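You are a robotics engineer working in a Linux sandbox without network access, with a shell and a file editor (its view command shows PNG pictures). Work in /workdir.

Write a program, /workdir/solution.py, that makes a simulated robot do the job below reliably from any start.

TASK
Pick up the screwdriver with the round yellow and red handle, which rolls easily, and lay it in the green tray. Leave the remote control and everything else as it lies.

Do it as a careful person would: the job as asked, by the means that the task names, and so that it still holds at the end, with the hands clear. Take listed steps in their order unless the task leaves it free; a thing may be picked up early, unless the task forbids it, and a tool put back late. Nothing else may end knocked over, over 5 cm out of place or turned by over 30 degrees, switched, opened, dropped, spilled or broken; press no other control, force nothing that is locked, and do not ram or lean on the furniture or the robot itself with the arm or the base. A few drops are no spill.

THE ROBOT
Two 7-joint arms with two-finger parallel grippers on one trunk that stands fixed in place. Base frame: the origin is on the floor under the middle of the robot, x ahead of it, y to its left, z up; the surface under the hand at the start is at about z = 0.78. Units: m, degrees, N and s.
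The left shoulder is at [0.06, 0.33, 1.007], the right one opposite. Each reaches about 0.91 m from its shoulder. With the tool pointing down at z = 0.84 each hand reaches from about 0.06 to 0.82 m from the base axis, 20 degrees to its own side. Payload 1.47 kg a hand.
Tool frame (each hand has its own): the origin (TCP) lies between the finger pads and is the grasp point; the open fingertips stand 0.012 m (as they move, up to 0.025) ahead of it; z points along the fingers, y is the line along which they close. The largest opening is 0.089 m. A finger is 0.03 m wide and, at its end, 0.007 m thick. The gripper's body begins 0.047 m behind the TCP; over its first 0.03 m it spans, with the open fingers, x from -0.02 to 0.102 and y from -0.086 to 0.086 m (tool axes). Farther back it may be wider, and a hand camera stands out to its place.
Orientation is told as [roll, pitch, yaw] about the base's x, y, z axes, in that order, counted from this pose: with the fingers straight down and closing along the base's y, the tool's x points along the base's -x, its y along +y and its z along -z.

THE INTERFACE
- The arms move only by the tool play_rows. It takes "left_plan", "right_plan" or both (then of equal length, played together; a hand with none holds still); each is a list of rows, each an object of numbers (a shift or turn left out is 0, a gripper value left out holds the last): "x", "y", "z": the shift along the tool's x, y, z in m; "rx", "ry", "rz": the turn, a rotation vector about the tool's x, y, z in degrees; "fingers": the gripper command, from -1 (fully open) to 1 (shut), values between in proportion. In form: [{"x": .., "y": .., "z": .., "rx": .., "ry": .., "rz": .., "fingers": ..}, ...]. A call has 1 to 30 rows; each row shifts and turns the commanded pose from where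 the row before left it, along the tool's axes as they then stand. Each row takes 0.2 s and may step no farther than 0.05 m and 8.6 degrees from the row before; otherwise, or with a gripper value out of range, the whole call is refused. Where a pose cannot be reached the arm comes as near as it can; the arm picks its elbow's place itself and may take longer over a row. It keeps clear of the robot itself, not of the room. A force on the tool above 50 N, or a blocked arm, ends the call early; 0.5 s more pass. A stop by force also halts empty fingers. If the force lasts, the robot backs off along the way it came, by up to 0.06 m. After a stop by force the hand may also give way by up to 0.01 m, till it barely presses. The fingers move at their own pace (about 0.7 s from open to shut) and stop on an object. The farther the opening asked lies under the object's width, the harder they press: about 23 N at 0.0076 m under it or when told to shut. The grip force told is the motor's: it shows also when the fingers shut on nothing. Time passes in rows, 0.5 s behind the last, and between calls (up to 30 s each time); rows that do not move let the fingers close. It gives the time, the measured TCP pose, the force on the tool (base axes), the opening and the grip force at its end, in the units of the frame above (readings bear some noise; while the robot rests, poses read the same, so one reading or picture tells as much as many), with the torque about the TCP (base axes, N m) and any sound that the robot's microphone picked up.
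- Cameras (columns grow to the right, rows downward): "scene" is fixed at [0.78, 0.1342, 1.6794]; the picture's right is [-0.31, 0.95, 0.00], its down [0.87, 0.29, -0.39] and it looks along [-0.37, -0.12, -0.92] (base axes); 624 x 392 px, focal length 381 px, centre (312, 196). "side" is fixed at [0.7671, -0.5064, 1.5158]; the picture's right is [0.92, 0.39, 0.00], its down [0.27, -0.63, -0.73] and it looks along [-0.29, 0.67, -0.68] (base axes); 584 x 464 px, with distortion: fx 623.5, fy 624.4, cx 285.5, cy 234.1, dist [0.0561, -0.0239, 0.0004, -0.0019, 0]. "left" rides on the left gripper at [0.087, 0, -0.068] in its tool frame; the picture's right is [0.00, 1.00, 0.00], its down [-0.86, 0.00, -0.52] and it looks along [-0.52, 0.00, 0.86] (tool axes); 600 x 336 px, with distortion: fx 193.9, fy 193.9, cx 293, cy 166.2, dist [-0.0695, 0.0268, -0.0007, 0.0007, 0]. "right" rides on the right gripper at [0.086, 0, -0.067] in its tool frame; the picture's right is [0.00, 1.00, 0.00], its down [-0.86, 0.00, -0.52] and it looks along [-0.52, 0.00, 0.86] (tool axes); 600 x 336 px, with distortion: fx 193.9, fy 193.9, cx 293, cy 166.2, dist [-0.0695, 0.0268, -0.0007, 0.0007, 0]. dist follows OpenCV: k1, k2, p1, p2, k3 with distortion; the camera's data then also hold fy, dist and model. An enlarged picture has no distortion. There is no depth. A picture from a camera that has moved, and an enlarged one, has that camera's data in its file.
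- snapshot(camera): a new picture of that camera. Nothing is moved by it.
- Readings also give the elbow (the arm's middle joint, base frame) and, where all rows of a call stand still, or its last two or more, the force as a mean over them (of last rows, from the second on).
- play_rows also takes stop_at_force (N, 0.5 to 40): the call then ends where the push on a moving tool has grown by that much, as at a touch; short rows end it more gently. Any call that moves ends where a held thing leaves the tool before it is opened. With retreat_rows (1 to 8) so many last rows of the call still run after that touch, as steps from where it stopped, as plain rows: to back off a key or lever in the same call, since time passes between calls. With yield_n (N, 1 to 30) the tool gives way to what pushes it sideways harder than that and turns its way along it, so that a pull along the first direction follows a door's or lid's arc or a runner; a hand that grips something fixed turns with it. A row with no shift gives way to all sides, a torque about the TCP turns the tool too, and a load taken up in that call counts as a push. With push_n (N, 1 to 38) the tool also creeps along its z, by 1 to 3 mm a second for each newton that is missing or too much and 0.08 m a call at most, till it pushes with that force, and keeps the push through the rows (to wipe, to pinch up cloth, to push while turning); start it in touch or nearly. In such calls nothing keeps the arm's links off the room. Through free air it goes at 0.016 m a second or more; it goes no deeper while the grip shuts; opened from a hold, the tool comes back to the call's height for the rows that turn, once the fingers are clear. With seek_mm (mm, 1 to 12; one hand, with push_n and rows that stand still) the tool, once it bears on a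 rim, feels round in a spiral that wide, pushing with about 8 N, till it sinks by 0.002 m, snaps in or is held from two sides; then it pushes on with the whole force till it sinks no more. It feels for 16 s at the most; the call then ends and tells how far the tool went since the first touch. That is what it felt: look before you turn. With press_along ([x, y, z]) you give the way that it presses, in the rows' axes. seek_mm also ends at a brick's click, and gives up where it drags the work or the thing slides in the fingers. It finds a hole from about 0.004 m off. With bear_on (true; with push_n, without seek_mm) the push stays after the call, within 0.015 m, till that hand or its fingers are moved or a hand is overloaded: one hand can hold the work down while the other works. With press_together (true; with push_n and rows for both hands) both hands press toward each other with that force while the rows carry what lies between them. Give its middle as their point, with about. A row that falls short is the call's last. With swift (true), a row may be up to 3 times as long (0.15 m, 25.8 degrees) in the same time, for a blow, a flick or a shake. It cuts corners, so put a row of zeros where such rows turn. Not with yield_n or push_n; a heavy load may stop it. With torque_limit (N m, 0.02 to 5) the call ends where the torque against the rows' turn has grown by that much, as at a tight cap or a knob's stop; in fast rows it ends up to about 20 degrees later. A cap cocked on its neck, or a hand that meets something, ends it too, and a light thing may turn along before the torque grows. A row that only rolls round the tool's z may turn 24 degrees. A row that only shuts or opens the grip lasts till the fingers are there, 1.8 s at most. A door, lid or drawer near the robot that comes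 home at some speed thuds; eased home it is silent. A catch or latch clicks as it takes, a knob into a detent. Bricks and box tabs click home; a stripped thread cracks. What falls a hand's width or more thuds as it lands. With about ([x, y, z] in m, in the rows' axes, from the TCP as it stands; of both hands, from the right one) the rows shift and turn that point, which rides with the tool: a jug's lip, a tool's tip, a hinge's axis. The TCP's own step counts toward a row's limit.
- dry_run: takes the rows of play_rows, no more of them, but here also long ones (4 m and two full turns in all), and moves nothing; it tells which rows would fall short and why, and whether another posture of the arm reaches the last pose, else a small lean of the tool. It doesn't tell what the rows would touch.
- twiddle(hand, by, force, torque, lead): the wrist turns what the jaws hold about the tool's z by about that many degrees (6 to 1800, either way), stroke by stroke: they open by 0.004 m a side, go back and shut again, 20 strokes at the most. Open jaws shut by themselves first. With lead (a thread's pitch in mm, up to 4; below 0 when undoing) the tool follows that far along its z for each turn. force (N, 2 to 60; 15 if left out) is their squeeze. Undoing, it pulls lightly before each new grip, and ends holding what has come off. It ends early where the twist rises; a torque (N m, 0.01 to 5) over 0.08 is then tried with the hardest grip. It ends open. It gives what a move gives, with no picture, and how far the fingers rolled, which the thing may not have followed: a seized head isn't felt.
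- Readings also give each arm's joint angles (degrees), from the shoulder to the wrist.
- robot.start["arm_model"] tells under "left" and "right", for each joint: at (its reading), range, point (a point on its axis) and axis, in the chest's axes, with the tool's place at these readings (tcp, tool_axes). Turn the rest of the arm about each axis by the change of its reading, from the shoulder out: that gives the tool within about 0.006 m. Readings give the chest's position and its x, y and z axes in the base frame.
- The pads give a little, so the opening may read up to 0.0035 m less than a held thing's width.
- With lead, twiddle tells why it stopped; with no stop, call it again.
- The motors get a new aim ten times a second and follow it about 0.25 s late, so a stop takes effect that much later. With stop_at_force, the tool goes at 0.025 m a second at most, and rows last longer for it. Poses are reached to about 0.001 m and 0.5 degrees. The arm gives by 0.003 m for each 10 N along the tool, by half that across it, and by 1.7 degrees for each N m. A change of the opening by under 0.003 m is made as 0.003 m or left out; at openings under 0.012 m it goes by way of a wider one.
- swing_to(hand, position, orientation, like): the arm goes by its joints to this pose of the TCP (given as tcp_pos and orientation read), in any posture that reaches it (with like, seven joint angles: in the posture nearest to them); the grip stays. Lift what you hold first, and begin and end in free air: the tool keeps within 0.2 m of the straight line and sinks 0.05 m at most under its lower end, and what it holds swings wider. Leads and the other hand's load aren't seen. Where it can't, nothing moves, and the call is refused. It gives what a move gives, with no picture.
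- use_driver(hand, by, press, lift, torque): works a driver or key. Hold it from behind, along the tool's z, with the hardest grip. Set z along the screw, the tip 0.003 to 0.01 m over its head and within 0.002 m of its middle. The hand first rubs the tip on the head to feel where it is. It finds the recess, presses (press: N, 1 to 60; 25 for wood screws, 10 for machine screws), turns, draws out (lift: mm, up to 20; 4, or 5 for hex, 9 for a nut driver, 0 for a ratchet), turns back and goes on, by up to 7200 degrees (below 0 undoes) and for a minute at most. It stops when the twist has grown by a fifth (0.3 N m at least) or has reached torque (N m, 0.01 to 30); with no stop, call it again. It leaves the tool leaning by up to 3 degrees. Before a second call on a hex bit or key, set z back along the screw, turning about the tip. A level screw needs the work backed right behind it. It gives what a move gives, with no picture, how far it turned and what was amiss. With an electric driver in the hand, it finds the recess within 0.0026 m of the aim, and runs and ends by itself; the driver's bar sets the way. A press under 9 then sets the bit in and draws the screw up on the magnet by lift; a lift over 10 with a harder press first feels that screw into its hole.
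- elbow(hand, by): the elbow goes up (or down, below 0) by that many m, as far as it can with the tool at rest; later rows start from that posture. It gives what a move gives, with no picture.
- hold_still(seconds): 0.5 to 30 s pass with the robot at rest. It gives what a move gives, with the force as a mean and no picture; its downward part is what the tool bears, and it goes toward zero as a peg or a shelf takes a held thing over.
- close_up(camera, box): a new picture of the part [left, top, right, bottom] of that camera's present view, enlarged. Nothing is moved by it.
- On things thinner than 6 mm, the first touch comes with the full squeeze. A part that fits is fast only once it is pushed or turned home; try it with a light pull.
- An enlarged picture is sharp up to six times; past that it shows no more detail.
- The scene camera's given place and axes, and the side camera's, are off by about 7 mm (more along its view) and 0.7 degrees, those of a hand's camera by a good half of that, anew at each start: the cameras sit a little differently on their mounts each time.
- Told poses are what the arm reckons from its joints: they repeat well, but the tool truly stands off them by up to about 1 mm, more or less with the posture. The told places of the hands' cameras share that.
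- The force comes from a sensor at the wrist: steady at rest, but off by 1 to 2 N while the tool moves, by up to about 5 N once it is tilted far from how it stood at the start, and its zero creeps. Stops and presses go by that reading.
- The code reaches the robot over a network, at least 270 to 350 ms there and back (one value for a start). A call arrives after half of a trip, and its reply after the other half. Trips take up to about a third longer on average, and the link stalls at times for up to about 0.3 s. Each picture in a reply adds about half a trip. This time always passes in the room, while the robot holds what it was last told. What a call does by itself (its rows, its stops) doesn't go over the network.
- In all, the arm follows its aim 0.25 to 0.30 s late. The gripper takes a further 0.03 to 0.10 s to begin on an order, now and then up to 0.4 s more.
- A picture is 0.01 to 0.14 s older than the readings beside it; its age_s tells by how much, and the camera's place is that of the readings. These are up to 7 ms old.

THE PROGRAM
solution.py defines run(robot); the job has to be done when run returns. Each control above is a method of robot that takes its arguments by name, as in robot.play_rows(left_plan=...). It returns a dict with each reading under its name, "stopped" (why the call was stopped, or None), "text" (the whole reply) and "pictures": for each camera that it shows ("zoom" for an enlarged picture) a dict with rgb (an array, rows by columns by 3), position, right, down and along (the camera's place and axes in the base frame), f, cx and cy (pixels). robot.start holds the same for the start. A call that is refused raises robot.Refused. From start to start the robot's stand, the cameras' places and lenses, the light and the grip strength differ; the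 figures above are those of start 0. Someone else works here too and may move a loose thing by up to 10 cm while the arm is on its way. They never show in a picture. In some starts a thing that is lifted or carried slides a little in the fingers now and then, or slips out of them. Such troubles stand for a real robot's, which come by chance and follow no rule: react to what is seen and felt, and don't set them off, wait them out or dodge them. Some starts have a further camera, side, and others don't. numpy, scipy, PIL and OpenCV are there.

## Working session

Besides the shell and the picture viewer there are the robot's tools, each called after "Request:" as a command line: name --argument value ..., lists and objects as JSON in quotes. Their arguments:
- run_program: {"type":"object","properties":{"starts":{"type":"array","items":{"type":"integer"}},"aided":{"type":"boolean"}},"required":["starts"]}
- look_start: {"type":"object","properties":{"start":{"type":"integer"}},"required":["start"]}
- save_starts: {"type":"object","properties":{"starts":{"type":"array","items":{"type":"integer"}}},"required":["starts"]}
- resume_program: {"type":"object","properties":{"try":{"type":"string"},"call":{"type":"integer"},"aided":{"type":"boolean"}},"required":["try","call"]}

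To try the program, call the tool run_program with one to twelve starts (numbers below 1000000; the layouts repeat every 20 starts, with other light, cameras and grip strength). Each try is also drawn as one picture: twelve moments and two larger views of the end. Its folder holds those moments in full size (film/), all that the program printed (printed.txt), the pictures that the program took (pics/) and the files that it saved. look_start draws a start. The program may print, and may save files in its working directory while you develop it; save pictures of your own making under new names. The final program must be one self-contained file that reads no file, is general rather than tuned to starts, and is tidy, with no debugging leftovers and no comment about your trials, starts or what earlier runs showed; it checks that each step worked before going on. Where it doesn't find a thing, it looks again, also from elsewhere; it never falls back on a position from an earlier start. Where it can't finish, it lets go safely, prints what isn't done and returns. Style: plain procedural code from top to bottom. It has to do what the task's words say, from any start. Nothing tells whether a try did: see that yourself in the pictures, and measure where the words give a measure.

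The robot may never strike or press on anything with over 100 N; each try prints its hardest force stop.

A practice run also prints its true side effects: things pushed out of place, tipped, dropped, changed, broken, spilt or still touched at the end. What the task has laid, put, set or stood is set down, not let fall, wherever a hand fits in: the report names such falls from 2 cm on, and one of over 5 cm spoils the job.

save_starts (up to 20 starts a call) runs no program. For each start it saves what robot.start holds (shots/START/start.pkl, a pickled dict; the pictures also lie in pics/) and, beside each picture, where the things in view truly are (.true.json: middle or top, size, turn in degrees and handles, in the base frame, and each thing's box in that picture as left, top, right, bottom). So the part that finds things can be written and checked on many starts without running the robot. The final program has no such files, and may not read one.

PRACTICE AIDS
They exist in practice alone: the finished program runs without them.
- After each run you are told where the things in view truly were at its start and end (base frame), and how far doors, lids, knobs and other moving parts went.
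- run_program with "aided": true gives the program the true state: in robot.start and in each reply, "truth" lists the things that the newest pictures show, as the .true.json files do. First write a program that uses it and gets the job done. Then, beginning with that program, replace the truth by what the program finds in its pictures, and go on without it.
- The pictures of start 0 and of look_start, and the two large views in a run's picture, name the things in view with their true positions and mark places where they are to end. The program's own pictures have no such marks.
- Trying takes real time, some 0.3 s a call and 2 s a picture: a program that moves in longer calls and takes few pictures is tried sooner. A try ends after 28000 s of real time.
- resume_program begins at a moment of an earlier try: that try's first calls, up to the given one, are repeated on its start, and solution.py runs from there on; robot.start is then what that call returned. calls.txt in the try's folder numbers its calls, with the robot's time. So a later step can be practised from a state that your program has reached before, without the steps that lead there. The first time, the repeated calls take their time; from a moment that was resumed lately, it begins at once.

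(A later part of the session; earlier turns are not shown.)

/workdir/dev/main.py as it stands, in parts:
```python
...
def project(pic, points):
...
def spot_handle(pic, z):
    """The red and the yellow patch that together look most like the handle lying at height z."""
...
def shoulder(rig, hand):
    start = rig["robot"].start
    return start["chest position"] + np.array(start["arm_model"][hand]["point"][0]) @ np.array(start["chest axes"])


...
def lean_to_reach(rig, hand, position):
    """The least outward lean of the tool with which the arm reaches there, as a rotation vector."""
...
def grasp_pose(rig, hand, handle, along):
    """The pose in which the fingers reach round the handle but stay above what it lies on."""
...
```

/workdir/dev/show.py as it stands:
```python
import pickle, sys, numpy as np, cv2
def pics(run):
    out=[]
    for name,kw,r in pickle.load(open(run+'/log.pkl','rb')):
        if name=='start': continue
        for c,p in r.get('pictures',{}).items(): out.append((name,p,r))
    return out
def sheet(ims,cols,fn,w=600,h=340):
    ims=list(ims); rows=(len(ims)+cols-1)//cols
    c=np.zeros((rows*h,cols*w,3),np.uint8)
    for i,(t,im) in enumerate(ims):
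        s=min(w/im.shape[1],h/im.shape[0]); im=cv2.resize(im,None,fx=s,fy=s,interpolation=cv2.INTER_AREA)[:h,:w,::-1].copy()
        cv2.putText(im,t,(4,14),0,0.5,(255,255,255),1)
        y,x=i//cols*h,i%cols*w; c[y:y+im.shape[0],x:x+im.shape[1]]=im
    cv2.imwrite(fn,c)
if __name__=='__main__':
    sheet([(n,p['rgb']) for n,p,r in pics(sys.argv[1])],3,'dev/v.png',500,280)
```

Request:
run_program --starts '[8,9,10,11,12,13,14]' --aided true

```text
start 8: the program ran to its end; ended at 90 s after 72 calls; force stops 0; side effects: none; picture: runs/011_start8/film.png
truly, at the start (base frame, m): yellow and red screwdriver middle [0.638, 0.007, 0.808], turned -75.0 degrees; ready tray top [0.37, -0.05, 0.783], turned 0.0 degrees; remote control middle [0.658, -0.004, 0.788], turned -83.0 degrees; spare phone battery middle [0.55, -0.244, 0.782], turned -88.0 degrees; charger start key middle [0.523, -0.363, 0.797], slid to -0.0 (shut 0.0, open 0.002); ready tray middle [0.37, -0.05, 0.8], turned 0.0 degrees; mobile phone middle [0.547, -0.126, 0.784], turned 2.0 degrees; battery charger middle [0.585, -0.335, 0.799], turned -90.0 degrees; glue spreader middle [0.618, -0.161, 0.786], turned -88.0 degrees; white corner bracket middle [0.545, 0.064, 0.781], turned -90.0 degrees; remote last key middle [0.577, -0.03, 0.797], slid to -0.0 (shut 0.0, open 0.001); remote number nine key middle [0.588, -0.028, 0.797], slid to -0.0 (shut 0.0, open 0.001); remote list key middle [0.573, 0.002, 0.797], slid to -0.0 (shut 0.0, open 0.001); remote number zero key middle [0.575, -0.014, 0.797], slid to -0.0 (shut 0.0, open 0.001); phone battery middle [0.596, 0.126, 0.786], turned -125.0 degrees; remote number seven key middle [0.584, 0.003, 0.797], slid to -0.0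 (shut 0.0, open 0.001)
truly, at the end (base frame, m): yellow and red screwdriver middle [0.369, -0.05, 0.794], turned -90.0 degrees; ready tray top [0.37, -0.05, 0.783], turned 0.0 degrees; remote control middle [0.658, -0.004, 0.788], turned -83.0 degrees; heating plate dial middle [0.536, 0.373, 0.811], turned to 0.0 degrees (shut 0.0, open 270.0); charger start key middle [0.523, -0.363, 0.797], slid to -0.0 (shut 0.0, open 0.002); cell tester slider middle [0.573, 0.293, 0.807], slid to -0.0 (shut 0.0, open 0.004); cell tester middle [0.555, 0.265, 0.794], turned -90.0 degrees; battery charger middle [0.585, -0.335, 0.799], turned -90.0 degrees; spare phone battery middle [0.55, -0.244, 0.782], turned -88.0 degrees; heating plate middle [0.61, 0.435, 0.815], turned -90.0 degrees; triple-a cell middle [0.628, 0.265, 0.789], turned -90.0 degrees; mobile phone middle [0.547, -0.126, 0.784], turned 2.0 degrees; triple-a cell middle [0.645, 0.265, 0.789], turned -90.0 degrees; soldering iron lead middle [0.638, -0.426, 0.788]; cell dish middle [0.645, 0.265, 0.787], turned -90.0 degrees; ready tray middle [0.37, -0.05, 0.8], turned 0.0 degrees
truly, parts that move: charger start key slides from 0 (shut) to 2 (open) mm: -0 at the start, -0 to -0 on the way, -0 at the end; remote last key slides from 0 (shut) to 1 (open) mm: -0 at the start, -0 to -0 on the way, -0 at the end; remote number nine key slides from 0 (shut) to 1 (open) mm: -0 at the start, -0 to -0 on the way, -0 at the end; remote list key slides from 0 (shut) to 1 (open) mm: -0 at the start, -0 to -0 on the way, -0 at the end; remote number zero key slides from 0 (shut) to 1 (open) mm: -0 at the start, -0 to -0 on the way, -0 at the end; remote number seven key slides from 0 (shut) to 1 (open) mm: -0 at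 the start, -0 to -0 on the way, -0 at the end; heating plate dial turns from 0 (shut) to 270 (open) degrees: 0 at the start, 0 to 0 on the way, 0 at the end; cell tester slider slides from 0 (shut) to 4 (open) mm: -0 at the start, -0 to -0 on the way, -0 at the end
survey_tray [ 0.361 -0.052] [0.262 0.2  ]
calibrate_camera right [ 6.3 -1.7 -1.7]
fit_handle [ 0.6448 -0.022   0.8079] pitch -0.6 err [-0.9 -0.7 -0.4]
pick_up True z 0.8264 w 0.0209
  T screwdriver [0.632, 0.007, 0.808] -75.0 0
DROP 0 [0.571, -0.0249, 0.861]
lay_in_tray False [0.571, -0.0249, 0.861] w 0.0
survey_tray [ 0.369 -0.05 ] [0.262 0.2  ]
fit_handle [ 0.6387 -0.0224  0.8076] pitch -0.6 err [-1.2 -1.2 -0.7]
pick_up True z 0.826 w 0.0209
lay_in_tray True [0.3691, -0.0688, 0.8135] w 0.0209
The screwdriver lies in the tray.

start 9: the program ran to its end; ended at 267 s after 234 calls; force stops 0; side effects: yellow and red screwdriver was let fall 3 cm into its place; picture: runs/011_start9/film.png
truly, at the start (base frame, m): yellow and red screwdriver middle [0.688, 0.057, 0.808], turned -75.0 degrees; ready tray top [0.42, 0.0, 0.783], turned 0.0 degrees; remote control middle [0.708, 0.046, 0.788], turned -83.0 degrees; ready tray middle [0.42, 0.0, 0.8], turned 0.0 degrees; charger start key middle [0.573, -0.313, 0.797], slid to -0.0 (shut 0.0, open 0.002); spare phone battery middle [0.6, -0.194, 0.782], turned -88.0 degrees; mobile phone middle [0.597, -0.076, 0.784], turned 2.0 degrees; battery charger middle [0.635, -0.285, 0.799], turned -90.0 degrees; glue spreader middle [0.668, -0.111, 0.786], turned -88.0 degrees; white corner bracket middle [0.595, 0.113, 0.781], turned -90.0 degrees; remote last key middle [0.627, 0.02, 0.797], slid to -0.0 (shut 0.0, open 0.001);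 remote list key middle [0.623, 0.052, 0.797], slid to -0.0 (shut 0.0, open 0.001); remote number nine key middle [0.638, 0.022, 0.797], slid to -0.0 (shut 0.0, open 0.001); remote number zero key middle [0.625, 0.036, 0.797], slid to -0.0 (shut 0.0, open 0.001); remote number seven key middle [0.634, 0.053, 0.797], slid to -0.0 (shut 0.0, open 0.001); remote number six key middle [0.649, 0.023, 0.797], slid to -0.0 (shut 0.0, open 0.001)
truly, at the end (base frame, m): yellow and red screwdriver middle [0.648, 0.011, 0.807], turned -72.0 degrees; ready tray top [0.42, 0.0, 0.783], turned 0.0 degrees; remote control middle [0.708, 0.046, 0.788], turned -83.0 degrees; charger start key middle [0.573, -0.313, 0.797], slid to -0.0 (shut 0.0, open 0.002); heating plate dial middle [0.586, 0.423, 0.811], turned to 0.0 degrees (shut 0.0, open 270.0); cell tester slider middle [0.623, 0.343, 0.807], slid to -0.0 (shut 0.0, open 0.004); cell tester middle [0.605, 0.315, 0.794], turned -90.0 degrees; battery charger middle [0.635, -0.285, 0.799], turned -90.0 degrees; spare phone battery middle [0.6, -0.194, 0.782], turned -88.0 degrees; heating plate middle [0.66, 0.485, 0.815], turned -90.0 degrees; triple-a cell middle [0.678, 0.315, 0.789], turned -90.0 degrees; white corner bracket middle [0.595, 0.113, 0.781], turned -90.0 degrees; phone battery middle [0.646, 0.176, 0.786], turned -125.0 degrees; soldering iron lead middle [0.688, -0.376, 0.788]; soldering iron middle [0.724, -0.435, 0.821], turned 90.0 degrees; triple-a cell middle [0.695, 0.315, 0.789], turned -90.0 degrees
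truly, parts that move: charger start key slides from 0 (shut) to 2 (open) mm: -0 at the start, -0 to -0 on the way, -0 at the end; remote last key slides from 0 (shut) to 1 (open) mm: -0 at the start, -0 to -0 on the way, -0 at the end; remote list key slides from 0 (shut) to 1 (open) mm: -0 at the start, -0 to -0 on the way, -0 at the end; remote number nine key slides from 0 (shut) to 1 (open) mm: -0 at the start, -0 to -0 on the way, -0 at the end; remote number zero key slides from 0 (shut) to 1 (open) mm: -0 at the start, -0 to -0 on the way, -0 at the end; remote number seven key slides from 0 (shut) to 1 (open) mm: -0 at the start, -0 to -0 on the way, -0 at the end; remote number six key slides from 0 (shut) to 1 (open) mm: -0 at the start, -0 to -0 on the way, -0 at the end; remote number eight key slides from 0 (shut) to 1 (open) mm: -0 at the start, -0 to -0 on the way, -0 at the end
survey_tray [ 0.418 -0.002] [0.25  0.194]
calibrate_camera left [ -3.3  -0.2 -11.1]
fit_handle [0.6969 0.0281 0.8091] pitch -1.1 err [ 1.4 -0.6  0.5]
pick_up True z 0.8274 w 0.0207
   41 heard: click, click, click
  T screwdriver [0.648, 0.011, 0.807] -72.0 15
DROP 1 [0.6023, 0.0206, 0.8605]
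lay_in_tray False [0.6023, 0.0206, 0.8605] w 0.0
survey_tray [ 0.421 -0.002] [0.262 0.204]
pick_up False z 0.8708 w 0.038
survey_tray [ 0.421 -0.001] [0.264 0.203]
pick_up False z 0.8687 w 0.038
survey_tray [ 0.42  -0.002] [0.262 0.202]
pick_up False z 0.8692 w 0.038
survey_tray [ 0.421 -0.002] [0.262 0.203]
pick_up False z 0.87 w 0.038
survey_tray [ 0.42  -0.002] [0.262 0.202]
pick_up False z 0.8696 w 0.038
survey_tray [ 0.42  -0.002] [0.262 0.202]
pick_up False z 0.8696 w 0.038
survey_tray [ 0.421 -0.002] [0.262 0.203]
pick_up False z 0.8702 w 0.038
survey_tray [ 0.421 -0.002] [0.263 0.203]
pick_up False z 0.8697 w 0.038
survey_tray [ 0.42  -0.002] [0.262 0.202]
pick_up False z 0.8693 w 0.038
survey_tray [ 0.421 -0.002] [0.263 0.203]
pick_up False z 0.8698 w 0.038
survey_tray [ 0.421 -0.002] [0.263 0.203]
pick_up False z 0.8705 w 0.038
Not done: the screwdriver could not be brought into the tray.

start 10: the program ran to its end; ended at 93 s after 73 calls; force stops 0; side effects: none; picture: runs/011_start10/film.png
truly, at the start (base frame, m): yellow and red screwdriver middle [0.688, 0.007, 0.808], turned -75.0 degrees; ready tray top [0.42, -0.05, 0.783], turned 0.0 degrees; remote control middle [0.708, -0.004, 0.788], turned -83.0 degrees; cell tester middle [0.605, 0.265, 0.794], turned -90.0 degrees; cell tester slider middle [0.623, 0.293, 0.807], slid to -0.0 (shut 0.0, open 0.004); heating plate dial middle [0.586, 0.373, 0.811], turned to 0.0 degrees (shut 0.0, open 270.0); phone battery middle [0.646, 0.126, 0.786], turned -125.0 degrees; triple-a cell middle [0.678, 0.265, 0.789], turned -90.0 degrees; white corner bracket middle [0.595, 0.063, 0.781], turned -90.0 degrees; ready tray middle [0.42, -0.05, 0.8], turned 0.0 degrees;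 steel shield plate middle [0.667, 0.156, 0.78], turned -90.0 degrees; opened phone middle [0.657, 0.119, 0.786], turned -125.0 degrees; triple-a cell middle [0.695, 0.265, 0.789], turned -90.0 degrees; cell dish middle [0.695, 0.265, 0.787], turned -90.0 degrees; triple-a cell middle [0.712, 0.265, 0.789], turned -90.0 degrees; spare phone battery middle [0.6, -0.244, 0.782], turned -88.0 degrees
truly, at the end (base frame, m): yellow and red screwdriver middle [0.419, -0.049, 0.794], turned -90.0 degrees; ready tray top [0.42, -0.05, 0.783], turned 0.0 degrees; remote control middle [0.708, -0.004, 0.788], turned -83.0 degrees; heating plate dial middle [0.586, 0.373, 0.811], turned to 0.0 degrees (shut 0.0, open 270.0); charger start key middle [0.573, -0.363, 0.797], slid to -0.0 (shut 0.0, open 0.002); cell tester slider middle [0.623, 0.293, 0.807], slid to -0.0 (shut 0.0, open 0.004); cell tester middle [0.605, 0.265, 0.794], turned -90.0 degrees; spare phone battery middle [0.6, -0.244, 0.782], turned -88.0 degrees; battery charger middle [0.635, -0.335, 0.799], turned -90.0 degrees; heating plate middle [0.66, 0.435, 0.815], turned -90.0 degrees; ready tray middle [0.42, -0.05, 0.8], turned 0.0 degrees; mobile phone middle [0.597, -0.126, 0.784], turned 2.0 degrees; triple-a cell middle [0.678, 0.265, 0.789], turned -90.0 degrees; triple-a cell middle [0.695, 0.265, 0.789], turned -90.0 degrees; soldering iron lead middle [0.688, -0.426, 0.788]; cell dish middle [0.695, 0.265, 0.787], turned -90.0 degrees
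truly, parts that move: cell tester slider slides from 0 (shut) to 4 (open) mm: -0 at the start, -0 to -0 on the way, -0 at the end; heating plate dial turns from 0 (shut) to 270 (open) degrees: 0 at the start, 0 to 0 on the way, 0 at the end; charger start key slides from 0 (shut) to 2 (open) mm: -0 at the start, -0 to -0 on the way, -0 at the end; remote last key slides from 0 (shut) to 1 (open) mm: -0 at the start, -0 to -0 on the way, -0 at the end; remote number zero key slides from 0 (shut) to 1 (open) mm: -0 at the start, -0 to -0 on the way, -0 at the end; remote number nine key slides from 0 (shut) to 1 (open) mm: -0 at the start, -0 to -0 on the way, -0 at the end; remote number eight key slides from 0 (shut) to 1 (open) mm: -0 at the start, -0 to -0 on the way, -0 at the end; remote list key slides from 0 (shut) to 1 (open) mm: -0 at the start, -0 to -0 on the way, -0 at the end
survey_tray [ 0.419 -0.052] [0.262 0.2  ]
calibrate_camera right [ 0.4 -2.2 -1.9]
fit_handle [ 0.6952 -0.0207  0.8086] pitch -0.2 err [-0.3  0.7  0.5]
pick_up True z 0.8271 w 0.0207
   41 heard: click, click, click
  T screwdriver [0.636, -0.009, 0.808] -78.0 0
DROP 2 [0.5781, -0.034, 0.8606]
lay_in_tray False [0.5781, -0.034, 0.8606] w 0.0
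survey_tray [ 0.42  -0.048] [0.262 0.202]
fit_handle [ 0.6418 -0.0371  0.8084] pitch -0.3 err [-0.2  0.6  0.3]
pick_up True z 0.8272 w 0.0207
lay_in_tray True [0.4193, -0.0654, 0.8143] w 0.0207
The screwdriver lies in the tray.

start 11: the program ran to its end; ended at 300 s after 278 calls; force stops 0; side effects: yellow and red screwdriver was let fall 5 cm into its place; picture: runs/011_start11/film.png
truly, at the start (base frame, m): yellow and red screwdriver middle [0.638, 0.007, 0.808], turned -75.0 degrees; ready tray top [0.37, -0.05, 0.783], turned 0.0 degrees; remote control middle [0.658, -0.004, 0.788], turned -83.0 degrees; cell tester middle [0.555, 0.265, 0.794], turned -90.0 degrees; mobile phone middle [0.547, -0.126, 0.784], turned 2.0 degrees; ready tray middle [0.37, -0.05, 0.8], turned 0.0 degrees; white corner bracket middle [0.545, 0.064, 0.781], turned -90.0 degrees; spare phone battery middle [0.55, -0.244, 0.782], turned -88.0 degrees; cell tester slider middle [0.573, 0.293, 0.807], slid to -0.0 (shut 0.0, open 0.004); phone battery middle [0.596, 0.126, 0.786], turned -125.0 degrees; opened phone middle [0.607, 0.119, 0.786], turned -125.0 degrees; steel shield plate middle [0.617, 0.156, 0.78], turned -90.0 degrees; charger start key middle [0.523, -0.363, 0.797], slid to -0.0 (shut 0.0, open 0.002); glue spreader middle [0.618, -0.161, 0.786], turned -88.0 degrees; heating plate dial middle [0.536, 0.373, 0.811], turned to 0.0 degrees (shut 0.0, open 270.0); remote list key middle [0.573, 0.002, 0.797], slid to -0.0 (shut 0.0, open 0.001)
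truly, at the end (base frame, m): yellow and red screwdriver middle [0.537, -0.011, 0.794], turned -78.0 degrees; ready tray top [0.37, -0.05, 0.783], turned 0.0 degrees; remote control middle [0.659, -0.006, 0.788], turned -83.0 degrees; heating plate dial middle [0.536, 0.373, 0.811], turned to 0.0 degrees (shut 0.0, open 270.0); charger start key middle [0.523, -0.363, 0.797], slid to -0.0 (shut 0.0, open 0.002); cell tester slider middle [0.573, 0.293, 0.807], slid to -0.0 (shut 0.0, open 0.004); cell tester middle [0.555, 0.265, 0.794], turned -90.0 degrees; battery charger middle [0.585, -0.335, 0.799], turned -90.0 degrees; spare phone battery middle [0.55, -0.244, 0.782], turned -88.0 degrees; heating plate middle [0.61, 0.435, 0.815], turned -90.0 degrees; triple-a cell middle [0.628, 0.265, 0.789], turned -90.0 degrees; mobile phone middle [0.547, -0.126, 0.784], turned 2.0 degrees; triple-a cell middle [0.645, 0.265, 0.789], turned -90.0 degrees; soldering iron lead middle [0.638, -0.426, 0.788]; cell dish middle [0.645, 0.265, 0.787], turned -90.0 degrees; ready tray middle [0.37, -0.05, 0.8], turned 0.0 degrees
truly, parts that move: cell tester slider slides from 0 (shut) to 4 (open) mm: -0 at the start, -0 to -0 on the way, -0 at the end; charger start key slides from 0 (shut) to 2 (open) mm: -0 at the start, -0 to -0 on the way, -0 at the end; heating plate dial turns from 0 (shut) to 270 (open) degrees: 0 at the start, 0 to 0 on the way, 0 at the end; remote list key slides from 0 (shut) to 1 (open) mm: -0 at the start, -0 to -0 on the way, -0 at the end; remote last key slides from 0 (shut) to 1 (open) mm: -0 at the start, -0 to -0 on the way, -0 at the end; remote number nine key slides from 0 (shut) to 1 (open) mm: -0 at the start, -0 to -0 on the way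, -0 at the end; remote number zero key slides from 0 (shut) to 1 (open) mm: -0 at the start, -0 to -0 on the way, -0 at the end; remote number six key slides from 0 (shut) to 1 (open) mm: -0 at the start, -0 to -0 on the way, -0 at the end
survey_tray [ 0.37  -0.053] [0.26  0.202]
calibrate_camera right [ 0.  -5.  -4.3]
fit_handle [ 0.6455 -0.0194  0.8083] pitch 0.0 err [0.  1.9 0.3]
pick_up True z 0.8267 w 0.0209
   41 heard: click
  T screwdriver [0.541, -0.01, 0.794] -77.0 64
DROP 3 [0.5061, -0.0403, 0.8605]
lay_in_tray False [0.5061, -0.0403, 0.8605] w 0.0
survey_tray [ 0.37  -0.047] [0.26  0.202]
fit_handle [ 0.5476 -0.0364  0.7995] pitch -8.6 err [0.2 1.8 1.1]
pick_up False z 0.8225 w 0.0379
survey_tray [ 0.37  -0.047] [0.26  0.202]
fit_handle [ 0.5476 -0.0367  0.7993] pitch -8.6 err [0.1 1.6 0.9]
  T screwdriver [0.537, -0.011, 0.794] -78.0 89
pick_up False z 0.8218 w 0.0379
survey_tray [ 0.37  -0.047] [0.26  0.202]
fit_handle [ 0.5435 -0.0372  0.7984] pitch -8.3 err [0.6 2.2 0.2]
pick_up False z 0.822 w 0.0379
survey_tray [ 0.37  -0.047] [0.26  0.202]
fit_handle [ 0.5435 -0.037   0.7987] pitch -7.9 err [0.6 2.4 0.7]
pick_up False z 0.8217 w 0.0379
survey_tray [ 0.37  -0.047] [0.26  0.202]
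fit_handle [ 0.5434 -0.0372  0.7984] pitch -8.0 err [0.6 2.2 0.3]
pick_up False z 0.8216 w 0.0379
survey_tray [ 0.37  -0.048] [0.262 0.202]
fit_handle [ 0.5435 -0.037   0.7986] pitch -8.2 err [0.7 2.4 0.5]
pick_up False z 0.8222 w 0.0379
survey_tray [ 0.37  -0.046] [0.258 0.202]
fit_handle [ 0.5433 -0.0371  0.7984] pitch -8.2 err [0.5 2.3 0.3]
pick_up False z 0.8221 w 0.0379
survey_tray [ 0.37  -0.048] [0.262 0.202]
fit_handle [ 0.5437 -0.0374  0.798 ] pitch -8.3 err [ 0.8  1.9 -0.2]
  T ote control [0.659, -0.005, 0.789] -83.0 3
pick_up False z 0.8209 w 0.0379
  T ote control [0.659, -0.005, 0.788] -83.0 0
survey_tray [ 0.37  -0.047] [0.26  0.202]
fit_handle [ 0.5435 -0.037   0.7988] pitch -8.1 err [0.6 2.4 0.6]
pick_up False z 0.8222 w 0.0379
survey_tray [ 0.37  -0.047] [0.26  0.202]
fit_handle [ 0.5435 -0.0373  0.7981] pitch -8.2 err [ 0.7  2.1 -0.1]
pick_up False z 0.822 w 0.0379
survey_tray [ 0.37  -0.047] [0.26  0.202]
fit_handle [ 0.5434 -0.0373  0.798 ] pitch -8.3 err [ 0.5  2.1 -0.2]
pick_up False z 0.8211 w 0.0379
Not done: the screwdriver could not be brought into the tray.

start 12: the program ran to its end; ended at 83 s after 74 calls; force stops 0; side effects: none; picture: runs/011_start12/film.png
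truly, at the start (base frame, m): yellow and red screwdriver middle [0.688, 0.007, 0.808], turned -75.0 degrees; ready tray top [0.42, -0.05, 0.783], turned 0.0 degrees; remote control middle [0.708, -0.004, 0.788], turned -83.0 degrees; ready tray middle [0.42, -0.05, 0.8], turned 0.0 degrees; cell tester middle [0.605, 0.265, 0.794], turned -90.0 degrees; cell tester slider middle [0.623, 0.293, 0.807], slid to -0.0 (shut 0.0, open 0.004); spare phone battery middle [0.6, -0.244, 0.782], turned -88.0 degrees; mobile phone middle [0.597, -0.126, 0.784], turned 2.0 degrees; white corner bracket middle [0.595, 0.063, 0.781], turned -90.0 degrees; heating plate dial middle [0.586, 0.373, 0.811], turned to 0.0 degrees (shut 0.0, open 270.0); charger start key middle [0.573, -0.363, 0.797], slid to -0.0 (shut 0.0, open 0.002); phone battery middle [0.646, 0.126, 0.786], turned -125.0 degrees; opened phone middle [0.657, 0.119, 0.786], turned -125.0 degrees; steel shield plate middle [0.667, 0.156, 0.78], turned -90.0 degrees; battery charger middle [0.635, -0.335, 0.799], turned -90.0 degrees; remote list key middle [0.623, 0.002, 0.797], slid to -0.0 (shut 0.0, open 0.001)
truly, at the end (base frame, m): yellow and red screwdriver middle [0.42, -0.049, 0.794], turned -90.0 degrees; ready tray top [0.42, -0.05, 0.783], turned 0.0 degrees; remote control middle [0.708, -0.004, 0.788], turned -83.0 degrees; heating plate dial middle [0.586, 0.373, 0.811], turned to 0.0 degrees (shut 0.0, open 270.0); charger start key middle [0.573, -0.363, 0.797], slid to -0.0 (shut 0.0, open 0.002); cell tester slider middle [0.623, 0.293, 0.807], slid to -0.0 (shut 0.0, open 0.004); cell tester middle [0.605, 0.265, 0.794], turned -90.0 degrees; spare phone battery middle [0.6, -0.244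, 0.782], turned -88.0 degrees; battery charger middle [0.635, -0.335, 0.799], turned -90.0 degrees; heating plate middle [0.66, 0.435, 0.815], turned -90.0 degrees; ready tray middle [0.42, -0.05, 0.8], turned 0.0 degrees; mobile phone middle [0.597, -0.126, 0.784], turned 2.0 degrees; triple-a cell middle [0.678, 0.265, 0.789], turned -90.0 degrees; triple-a cell middle [0.695, 0.265, 0.789], turned -90.0 degrees; soldering iron lead middle [0.688, -0.426, 0.788]; cell dish middle [0.695, 0.265, 0.787], turned -90.0 degrees
truly, parts that move: cell tester slider slides from 0 (shut) to 4 (open) mm: -0 at the start, -0 to -0 on the way, -0 at the end; heating plate dial turns from 0 (shut) to 270 (open) degrees: 0 at the start, 0 to 0 on the way, 0 at the end; charger start key slides from 0 (shut) to 2 (open) mm: -0 at the start, -0 to -0 on the way, -0 at the end; remote list key slides from 0 (shut) to 1 (open) mm: -0 at the start, -0 to -0 on the way, -0 at the end; remote last key slides from 0 (shut) to 1 (open) mm: -0 at the start, -0 to -0 on the way, -0 at the end; remote number zero key slides from 0 (shut) to 1 (open) mm: -0 at the start, -0 to -0 on the way, -0 at the end; remote number nine key slides from 0 (shut) to 1 (open) mm: -0 at the start, -0 to -0 on the way, -0 at the end; remote number seven key slides from 0 (shut) to 1 (open) mm: -0 at the start, -0 to -0 on the way, -0 at the end
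survey_tray [ 0.417 -0.049] [0.256 0.196]
calibrate_camera right [ 3.4  2.4 -4.1]
fit_handle [ 0.6966 -0.0217  0.8076] pitch -0.8 err [ 1.  -0.4 -0.8]
pick_up True z 0.8264 w 0.0208
  T screwdriver [0.561, -0.012, 0.794] -76.0 47
DROP 6 [0.4858, -0.0524, 0.8608]
lay_in_tray False [0.4858, -0.0524, 0.8608] w 0.0
survey_tray [ 0.421 -0.05 ] [0.262 0.2  ]
fit_handle [ 0.5696 -0.04    0.798 ] pitch -9.2 err [ 1.5  0.1 -0.7]
pick_up True z 0.8139 w 0.0208
lay_in_tray True [0.4202, -0.067, 0.8144] w 0.0208
The screwdriver lies in the tray.

start 13: the program ran to its end; ended at 78 s after 61 calls; force stops 0; side effects: none; picture: runs/011_start13/film.png
truly, at the start (base frame, m): yellow and red screwdriver middle [0.638, 0.007, 0.808], turned -75.0 degrees; ready tray top [0.37, -0.05, 0.783], turned 0.0 degrees; remote control middle [0.658, -0.004, 0.788], turned -83.0 degrees; cell tester middle [0.555, 0.265, 0.794], turned -90.0 degrees; cell tester slider middle [0.573, 0.293, 0.807], slid to -0.0 (shut 0.0, open 0.004); white corner bracket middle [0.545, 0.064, 0.781], turned -90.0 degrees; phone battery middle [0.596, 0.126, 0.786], turned -125.0 degrees; spare phone battery middle [0.55, -0.244, 0.782], turned -88.0 degrees; opened phone middle [0.607, 0.119, 0.786], turned -125.0 degrees; steel shield plate middle [0.617, 0.156, 0.78], turned -90.0 degrees; heating plate dial middle [0.536, 0.373, 0.811], turned to 0.0 degrees (shut 0.0, open 270.0); ready tray middle [0.37, -0.05, 0.8], turned 0.0 degrees; charger start key middle [0.523, -0.363, 0.797], slid to -0.0 (shut 0.0, open 0.002); mobile phone middle [0.547, -0.126, 0.784], turned 2.0 degrees; remote list key middle [0.573, 0.002, 0.797], slid to -0.0 (shut 0.0, open 0.001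); triple-a cell middle [0.628, 0.265, 0.789], turned -90.0 degrees
truly, at the end (base frame, m): yellow and red screwdriver middle [0.37, -0.049, 0.794], turned -90.0 degrees; ready tray top [0.37, -0.05, 0.783], turned 0.0 degrees; remote control middle [0.658, -0.004, 0.788], turned -83.0 degrees; heating plate dial middle [0.536, 0.373, 0.811], turned to 0.0 degrees (shut 0.0, open 270.0); charger start key middle [0.523, -0.363, 0.797], slid to -0.0 (shut 0.0, open 0.002); cell tester slider middle [0.573, 0.293, 0.807], slid to -0.0 (shut 0.0, open 0.004); cell tester middle [0.555, 0.265, 0.794], turned -90.0 degrees; battery charger middle [0.585, -0.335, 0.799], turned -90.0 degrees; spare phone battery middle [0.55, -0.244, 0.782], turned -88.0 degrees; heating plate middle [0.61, 0.435, 0.815], turned -90.0 degrees; triple-a cell middle [0.628, 0.265, 0.789], turned -90.0 degrees; mobile phone middle [0.547, -0.126, 0.784], turned 2.0 degrees; triple-a cell middle [0.645, 0.265, 0.789], turned -90.0 degrees; soldering iron lead middle [0.638, -0.426, 0.788]; cell dish middle [0.645, 0.265, 0.787], turned -90.0 degrees; ready tray middle [0.37, -0.05, 0.8], turned 0.0 degrees
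truly, parts that move: cell tester slider slides from 0 (shut) to 4 (open) mm: -0 at the start, -0 to -0 on the way, -0 at the end; heating plate dial turns from 0 (shut) to 270 (open) degrees: 0 at the start, 0 to 0 on the way, 0 at the end; charger start key slides from 0 (shut) to 2 (open) mm: -0 at the start, -0 to -0 on the way, -0 at the end; remote list key slides from 0 (shut) to 1 (open) mm: -0 at the start, -0 to -0 on the way, -0 at the end; remote last key slides from 0 (shut) to 1 (open) mm: -0 at the start, -0 to -0 on the way, -0 at the end; remote number nine key slides from 0 (shut) to 1 (open) mm: -0 at the start, -0 to -0 on the way, -0 at the end; remote number zero key slides from 0 (shut) to 1 (open) mm: -0 at the start, -0 to -0 on the way, -0 at the end; remote number seven key slides from 0 (shut) to 1 (open) mm: -0 at the start, -0 to -0 on the way, -0 at the end
survey_tray [ 0.372 -0.044] [0.258 0.198]
calibrate_camera right [-1.8  3.4 -0.1]
view_handle None
pick_up False z 0.8907 w 0.0379
survey_tray [ 0.371 -0.047] [0.26 0.2 ]
fit_handle [ 0.6461 -0.0205  0.8081] pitch 0.3 err [0.6 0.8 0.2]
pick_up True z 0.8258 w 0.0208
lay_in_tray True [0.37, -0.0647, 0.8126] w 0.0208
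The screwdriver lies in the tray.

start 14: the program ran to its end; ended at 60 s after 46 calls; force stops 0; side effects: none; picture: runs/011_start14/film.png
truly, at the start (base frame, m): yellow and red screwdriver middle [0.688, 0.007, 0.808], turned -75.0 degrees; ready tray top [0.42, -0.05, 0.783], turned 0.0 degrees; remote control middle [0.708, -0.004, 0.788], turned -83.0 degrees; ready tray middle [0.42, -0.05, 0.8], turned 0.0 degrees; spare phone battery middle [0.6, -0.244, 0.782], turned -88.0 degrees; mobile phone middle [0.597, -0.126, 0.784], turned 2.0 degrees; charger start key middle [0.573, -0.363, 0.797], slid to -0.0 (shut 0.0, open 0.002); battery charger middle [0.635, -0.335, 0.799], turned -90.0 degrees; glue spreader middle [0.668, -0.161, 0.786], turned -88.0 degrees; remote last key middle [0.627, -0.03, 0.797], slid to -0.0 (shut 0.0, open 0.001); remote number zero key middle [0.625, -0.014, 0.797], slid to -0.0 (shut 0.0, open 0.001); remote number nine key middle [0.638, -0.028, 0.797], slid to -0.0 (shut 0.0, open 0.001); remote number eight key middle [0.636, -0.012, 0.797], slid to -0.0 (shut 0.0, open 0.001); remote list key middle [0.623, 0.002, 0.797], slid to -0.0 (shut 0.0, open 0.001); remote number six key middle [0.649, -0.027, 0.797], slid to -0.0 (shut 0.0, open 0.001); remote number seven key middle [0.634, 0.003, 0.797], slid to -0.0 (shut 0.0, open 0.001)
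truly, at the end (base frame, m): yellow and red screwdriver middle [0.42, -0.044, 0.794], turned -89.0 degrees; ready tray top [0.42, -0.05, 0.783], turned 0.0 degrees; remote control middle [0.708, -0.004, 0.788], turned -83.0 degrees; heating plate dial middle [0.586, 0.373, 0.811], turned to 0.0 degrees (shut 0.0, open 270.0); charger start key middle [0.573, -0.363, 0.797], slid to -0.0 (shut 0.0, open 0.002); cell tester slider middle [0.623, 0.293, 0.807], slid to -0.0 (shut 0.0, open 0.004); cell tester middle [0.605, 0.265, 0.794], turned -90.0 degrees; spare phone battery middle [0.6, -0.244, 0.782], turned -88.0 degrees; battery charger middle [0.635, -0.335, 0.799], turned -90.0 degrees; heating plate middle [0.66, 0.435, 0.815], turned -90.0 degrees; ready tray middle [0.42, -0.05, 0.8], turned 0.0 degrees; mobile phone middle [0.597, -0.126, 0.784], turned 2.0 degrees; triple-a cell middle [0.678, 0.265, 0.789], turned -90.0 degrees; triple-a cell middle [0.695, 0.265, 0.789], turned -90.0 degrees; soldering iron lead middle [0.688, -0.426, 0.788]; cell dish middle [0.695, 0.265, 0.787], turned -90.0 degrees
truly, parts that move: charger start key slides from 0 (shut) to 2 (open) mm: -0 at the start, -0 to -0 on the way, -0 at the end; remote last key slides from 0 (shut) to 1 (open) mm: -0 at the start, -0 to -0 on the way, -0 at the end; remote number zero key slides from 0 (shut) to 1 (open) mm: -0 at the start, -0 to -0 on the way, -0 at the end; remote number nine key slides from 0 (shut) to 1 (open) mm: -0 at the start, -0 to -0 on the way, -0 at the end; remote number eight key slides from 0 (shut) to 1 (open) mm: -0 at the start, -0 to -0 on the way, -0 at the end; remote list key slides from 0 (shut) to 1 (open) mm: -0 at the start, -0 to -0 on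 the way, -0 at the end; remote number six key slides from 0 (shut) to 1 (open) mm: -0 at the start, -0 to -0 on the way, -0 at the end; remote number seven key slides from 0 (shut) to 1 (open) mm: -0 at the start, -0 to -0 on the way, -0 at the end
survey_tray [ 0.42  -0.045] [0.252 0.194]
calibrate_camera right [ 1.   2.  -4.2]
fit_handle [ 0.6958 -0.0221  0.806 ] pitch -0.3 err [ 0.1 -0.8 -2.1]
pick_up True z 0.8243 w 0.0208
lay_in_tray True [0.4205, -0.0604, 0.8116] w 0.0208
The screwdriver lies in the tray.
```

```bash
cd /workdir
cat > dev/t16.py <<'E'
import pickle, sys, numpy as np, cv2
sys.path.insert(0,'dev')
import main as m
from show import sheet
ims=[]
for run in ('runs/011_start9','runs/011_start11'):
    log=pickle.load(open(run+'/log.pkl','rb'))
    i0=[i for i,l in enumerate(log) if l[0]=='fn:lay_in_tray'][0]
    ends=[i for i,l in enumerate(log) if l[0]=='fn:pick_up' and i>i0]
    i1=ends[0]
    hand='left' if '9' in run[-2:] else 'right'
    for l in log[i0:i1]:
        if l[0]=='fn:fit_handle': print(l[2])
    for e in ends[:4]:
        l=[l for l in log[:e] if l[0]=='play_rows'][-1]; l0=[l for l in log[:e] if l[0]=='play_rows'][-2]
        r=l[2]; print(r[hand+'_tcp_pos'],r[hand+'_orientation'],r[hand+'_force'],r[hand+'_moment'],'before',l0[2][hand+'_force'],l0[2][hand+'_moment'],(r['stopped'] or '')[:200])
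    zs=[l[2]['pictures']['zoom'] for l in log[i0:i1] if l[0]=='close_up']
    for k,p in enumerate(zs[1:5]):
        im=p['rgb'].copy()
        v=m.spot_handle(p,0.8)
        if v:
            px=m.project(p,v['eye']+0.1*v['rays'])
            for q in px: cv2.circle(im,(int(q[0]),int(q[1])),2,(0,255,255),-1)
        ims.append((run[-2:]+':%d'%k,im))
    if len(ims)%4: ims.append(('',[l for l in log[:i1] if l[0]=='snapshot'][-1][2]['pictures'][hand]['rgb']))
sheet(ims,4,'dev/v.png',450,255)
E
python3 dev/t16.py
```

```text
{'out': {'middle': array([ 0.65801024, -0.01644331,  0.80080623]), 'axis': array([-0.28827839,  0.92600712,  0.24373422])}}
[0.6741, 0.0088, 0.8708] [-0.2, -7.1, 105.8] [-0.3, 0.2, 0.4] [-0.04, -0.04, 0.02] before [0.3, 0.0, 0.6] [0.0, 0.05, 0.0] 
[0.672, 0.0081, 0.8687] [-0.4, -7.4, 108.1] [-0.1, -0.3, 0.4] [0.04, -0.02, 0.01] before [-0.1, 0.2, 0.7] [-0.01, 0.0, 0.0] 
[0.6714, 0.0068, 0.8692] [-0.2, -7.5, 107.7] [0.1, 0.1, 0.4] [0.0, 0.01, 0.01] before [-0.3, 0.1, 0.0] [0.01, -0.05, 0.0] 
[0.6724, 0.0087, 0.87] [0.1, -7.1, 108.0] [-0.3, -0.2, 0.1] [0.04, -0.02, -0.02] before [-0.3, 0.2, 0.1] [-0.01, -0.03, 0.0] 
{'out': {'middle': array([ 0.54765466, -0.03633396,  0.79957726]), 'axis': array([-0.22104897,  0.96260643, -0.15660846])}}
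{'out': {'middle': array([ 0.54762857, -0.03641321,  0.79945667]), 'axis': array([-0.22103984,  0.96364524, -0.15009742])}}
[0.5436, -0.0206, 0.8225] [-0.1, -8.8, -77.2] [-0.1, 0.0, 0.7] [0.0, 0.01, 0.0] before [0.2, -0.1, 0.0] [0.02, 0.02, 0.0] stopped in row 3 (right hand): the force on the tool changed by as much as was asked; the commanded pose now lies on the row's line, as far along as the tool got
[0.5401, -0.0028, 0.8218] [-0.1, -8.5, -76.9] [0.0, -0.3, 1.1] [0.04, -0.01, 0.0] before [0.4, 0.1, -0.1] [-0.02, 0.06, -0.01] stopped in row 9 (right hand): the force on the tool changed by as much as was asked; the commanded pose now lies on the row's line, as far along as the tool got
[0.5444, -0.0451, 0.822] [0.3, -8.6, -78.6] [-0.1, -0.2, 0.4] [0.03, 0.0, 0.0] before [0.1, 0.0, 0.2] [0.02, 0.0, 0.0] stopped in row 4 (right hand): the force on the tool changed by as much as was asked; the commanded pose now lies on the row's line, as far along as the tool got
[0.5401, -0.0212, 0.8217] [0.4, -7.8, -78.1] [-0.9, -0.1, 2.0] [0.04, -0.01, 0.01] before [-0.6, -0.4, 2.0] [0.01, 0.02, 0.0] stopped in row 4 (right hand): the force on the tool changed by as much as was asked; the commanded pose now lies on the row's line, as far along as the tool got
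```

View /workdir/dev/v.png

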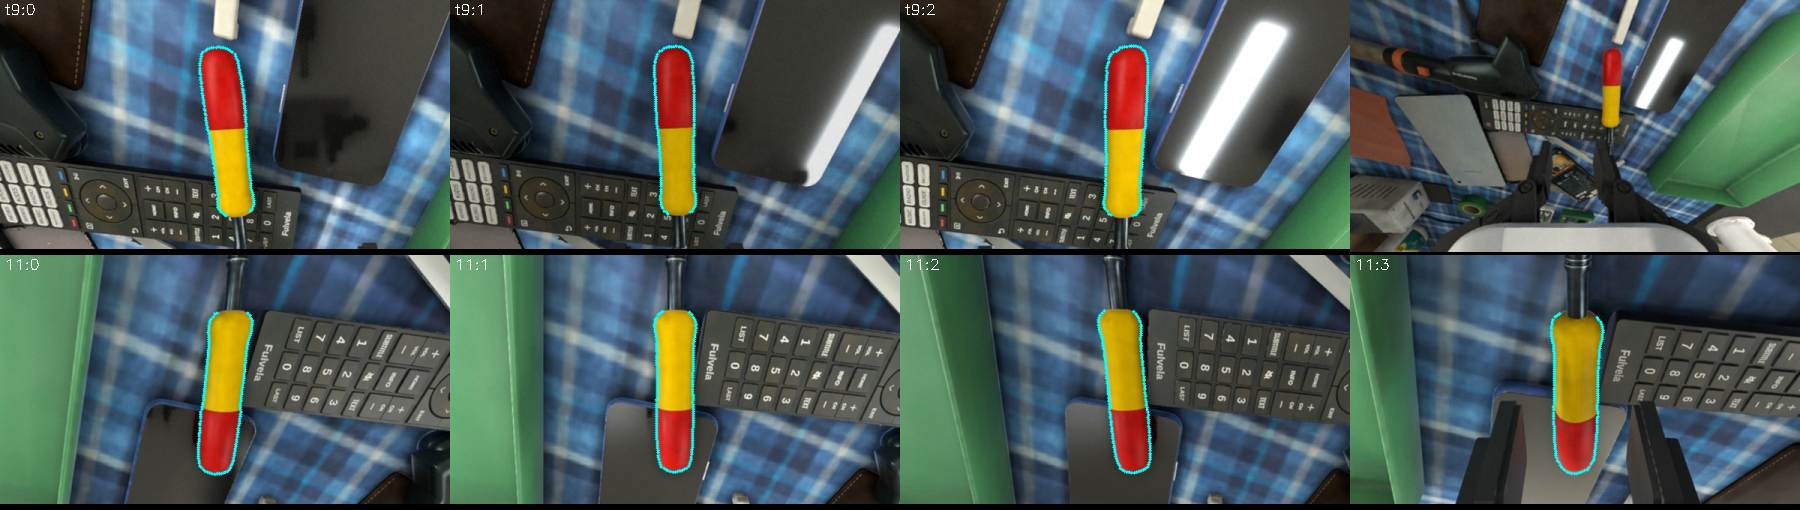

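```bash
cd /workdir && python3 - <<'E'
import pickle, sys, numpy as np
sys.path.insert(0,'dev')
import main as m
log=pickle.load(open('runs/011_start9/log.pkl','rb'))
i0=[i for i,l in enumerate(log) if l[0]=='fn:lay_in_tray'][0]
e=[i for i,l in enumerate(log) if l[0]=='fn:pick_up' and i>i0][0]
for l in log[e-4:e+3]:
    print(l[0],{k:(len(v) if isinstance(v,list) else v) for k,v in l[1].items()})
l=[l for l in log[:e] if l[0]=='play_rows'][-1]
print(l[2]['text'][:1500])
h=[l for l in log[:e] if l[0]=='fn:fit_handle'][-1][2]['out']
class R: start=log[0][2]
rig={'robot':R(),'now':[l for l in log[:e] if l[0]=='play_rows'][-2][2]}
p,A=m.grasp_pose(rig,'left',h,0.012); print(p,A[:,2],m.shoulder(rig,'left'),np.degrees(m.lean_to_reach(rig,'left',h['middle']+0.05*m.UP)))
E
```

```text
close_up {'camera': 'left', 'box': 4}
fn:view_handle {}
fn:fit_handle {}
play_rows {'left_plan': 4}
fn:pick_up {}
play_rows {'left_plan': 3}
snapshot {'camera': 'left'}
time_s: 60.0
left_tcp_pos: [0.6741, 0.0088, 0.8708]
left_orientation: [-0.2, -7.1, 105.8]
left_force: [-0.3, 0.2, 0.4]
left_moment: [-0.04, -0.04, 0.02]
left_width: 0.038
left_grasp_force: 0.1
left_joint angles: [31.7, 72.6, -14.8, 18.0, 8.8, 94.7, -47.3]
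left_elbow: [0.318, 0.1869, 1.0459]
left hand out of reach, approached as far as the arm can: row 3 (row 3: the arm is stretched; short by 0.018 m and 4.0 degrees)
right_tcp_pos: [0.3798, -0.3299, 1.06]
right_orientation: [0.0, 0.1, 0.0]
right_force: [0.0, -0.1, 0.1]
right_moment: [0.0, 0.0, 0.0]
right_width: 0.0888
right_grasp_force: 0.3
right_joint angles: [66.6, -50.1, -43.1, 127.9, -31.6, 92.9, -146.0]
right_elbow: [0.013, -0.5282, 1.2239]
left joints allow a turn about the tool's z of: [130.0, -220.0]
chest position: [0.0001, -0.0001, 1.0069]
chest axes: [[1.0, 0.0, 0.0], [0.0, 1.0, 0.0], [0.0, 0.0, 1.0]]
[ 0.6558767  -0.00958997  0.82147915] [-0.0724482   0.23271792 -0.96984206] [0.060166 0.329888 1.0069  ] [-0. -0.  0.]
```

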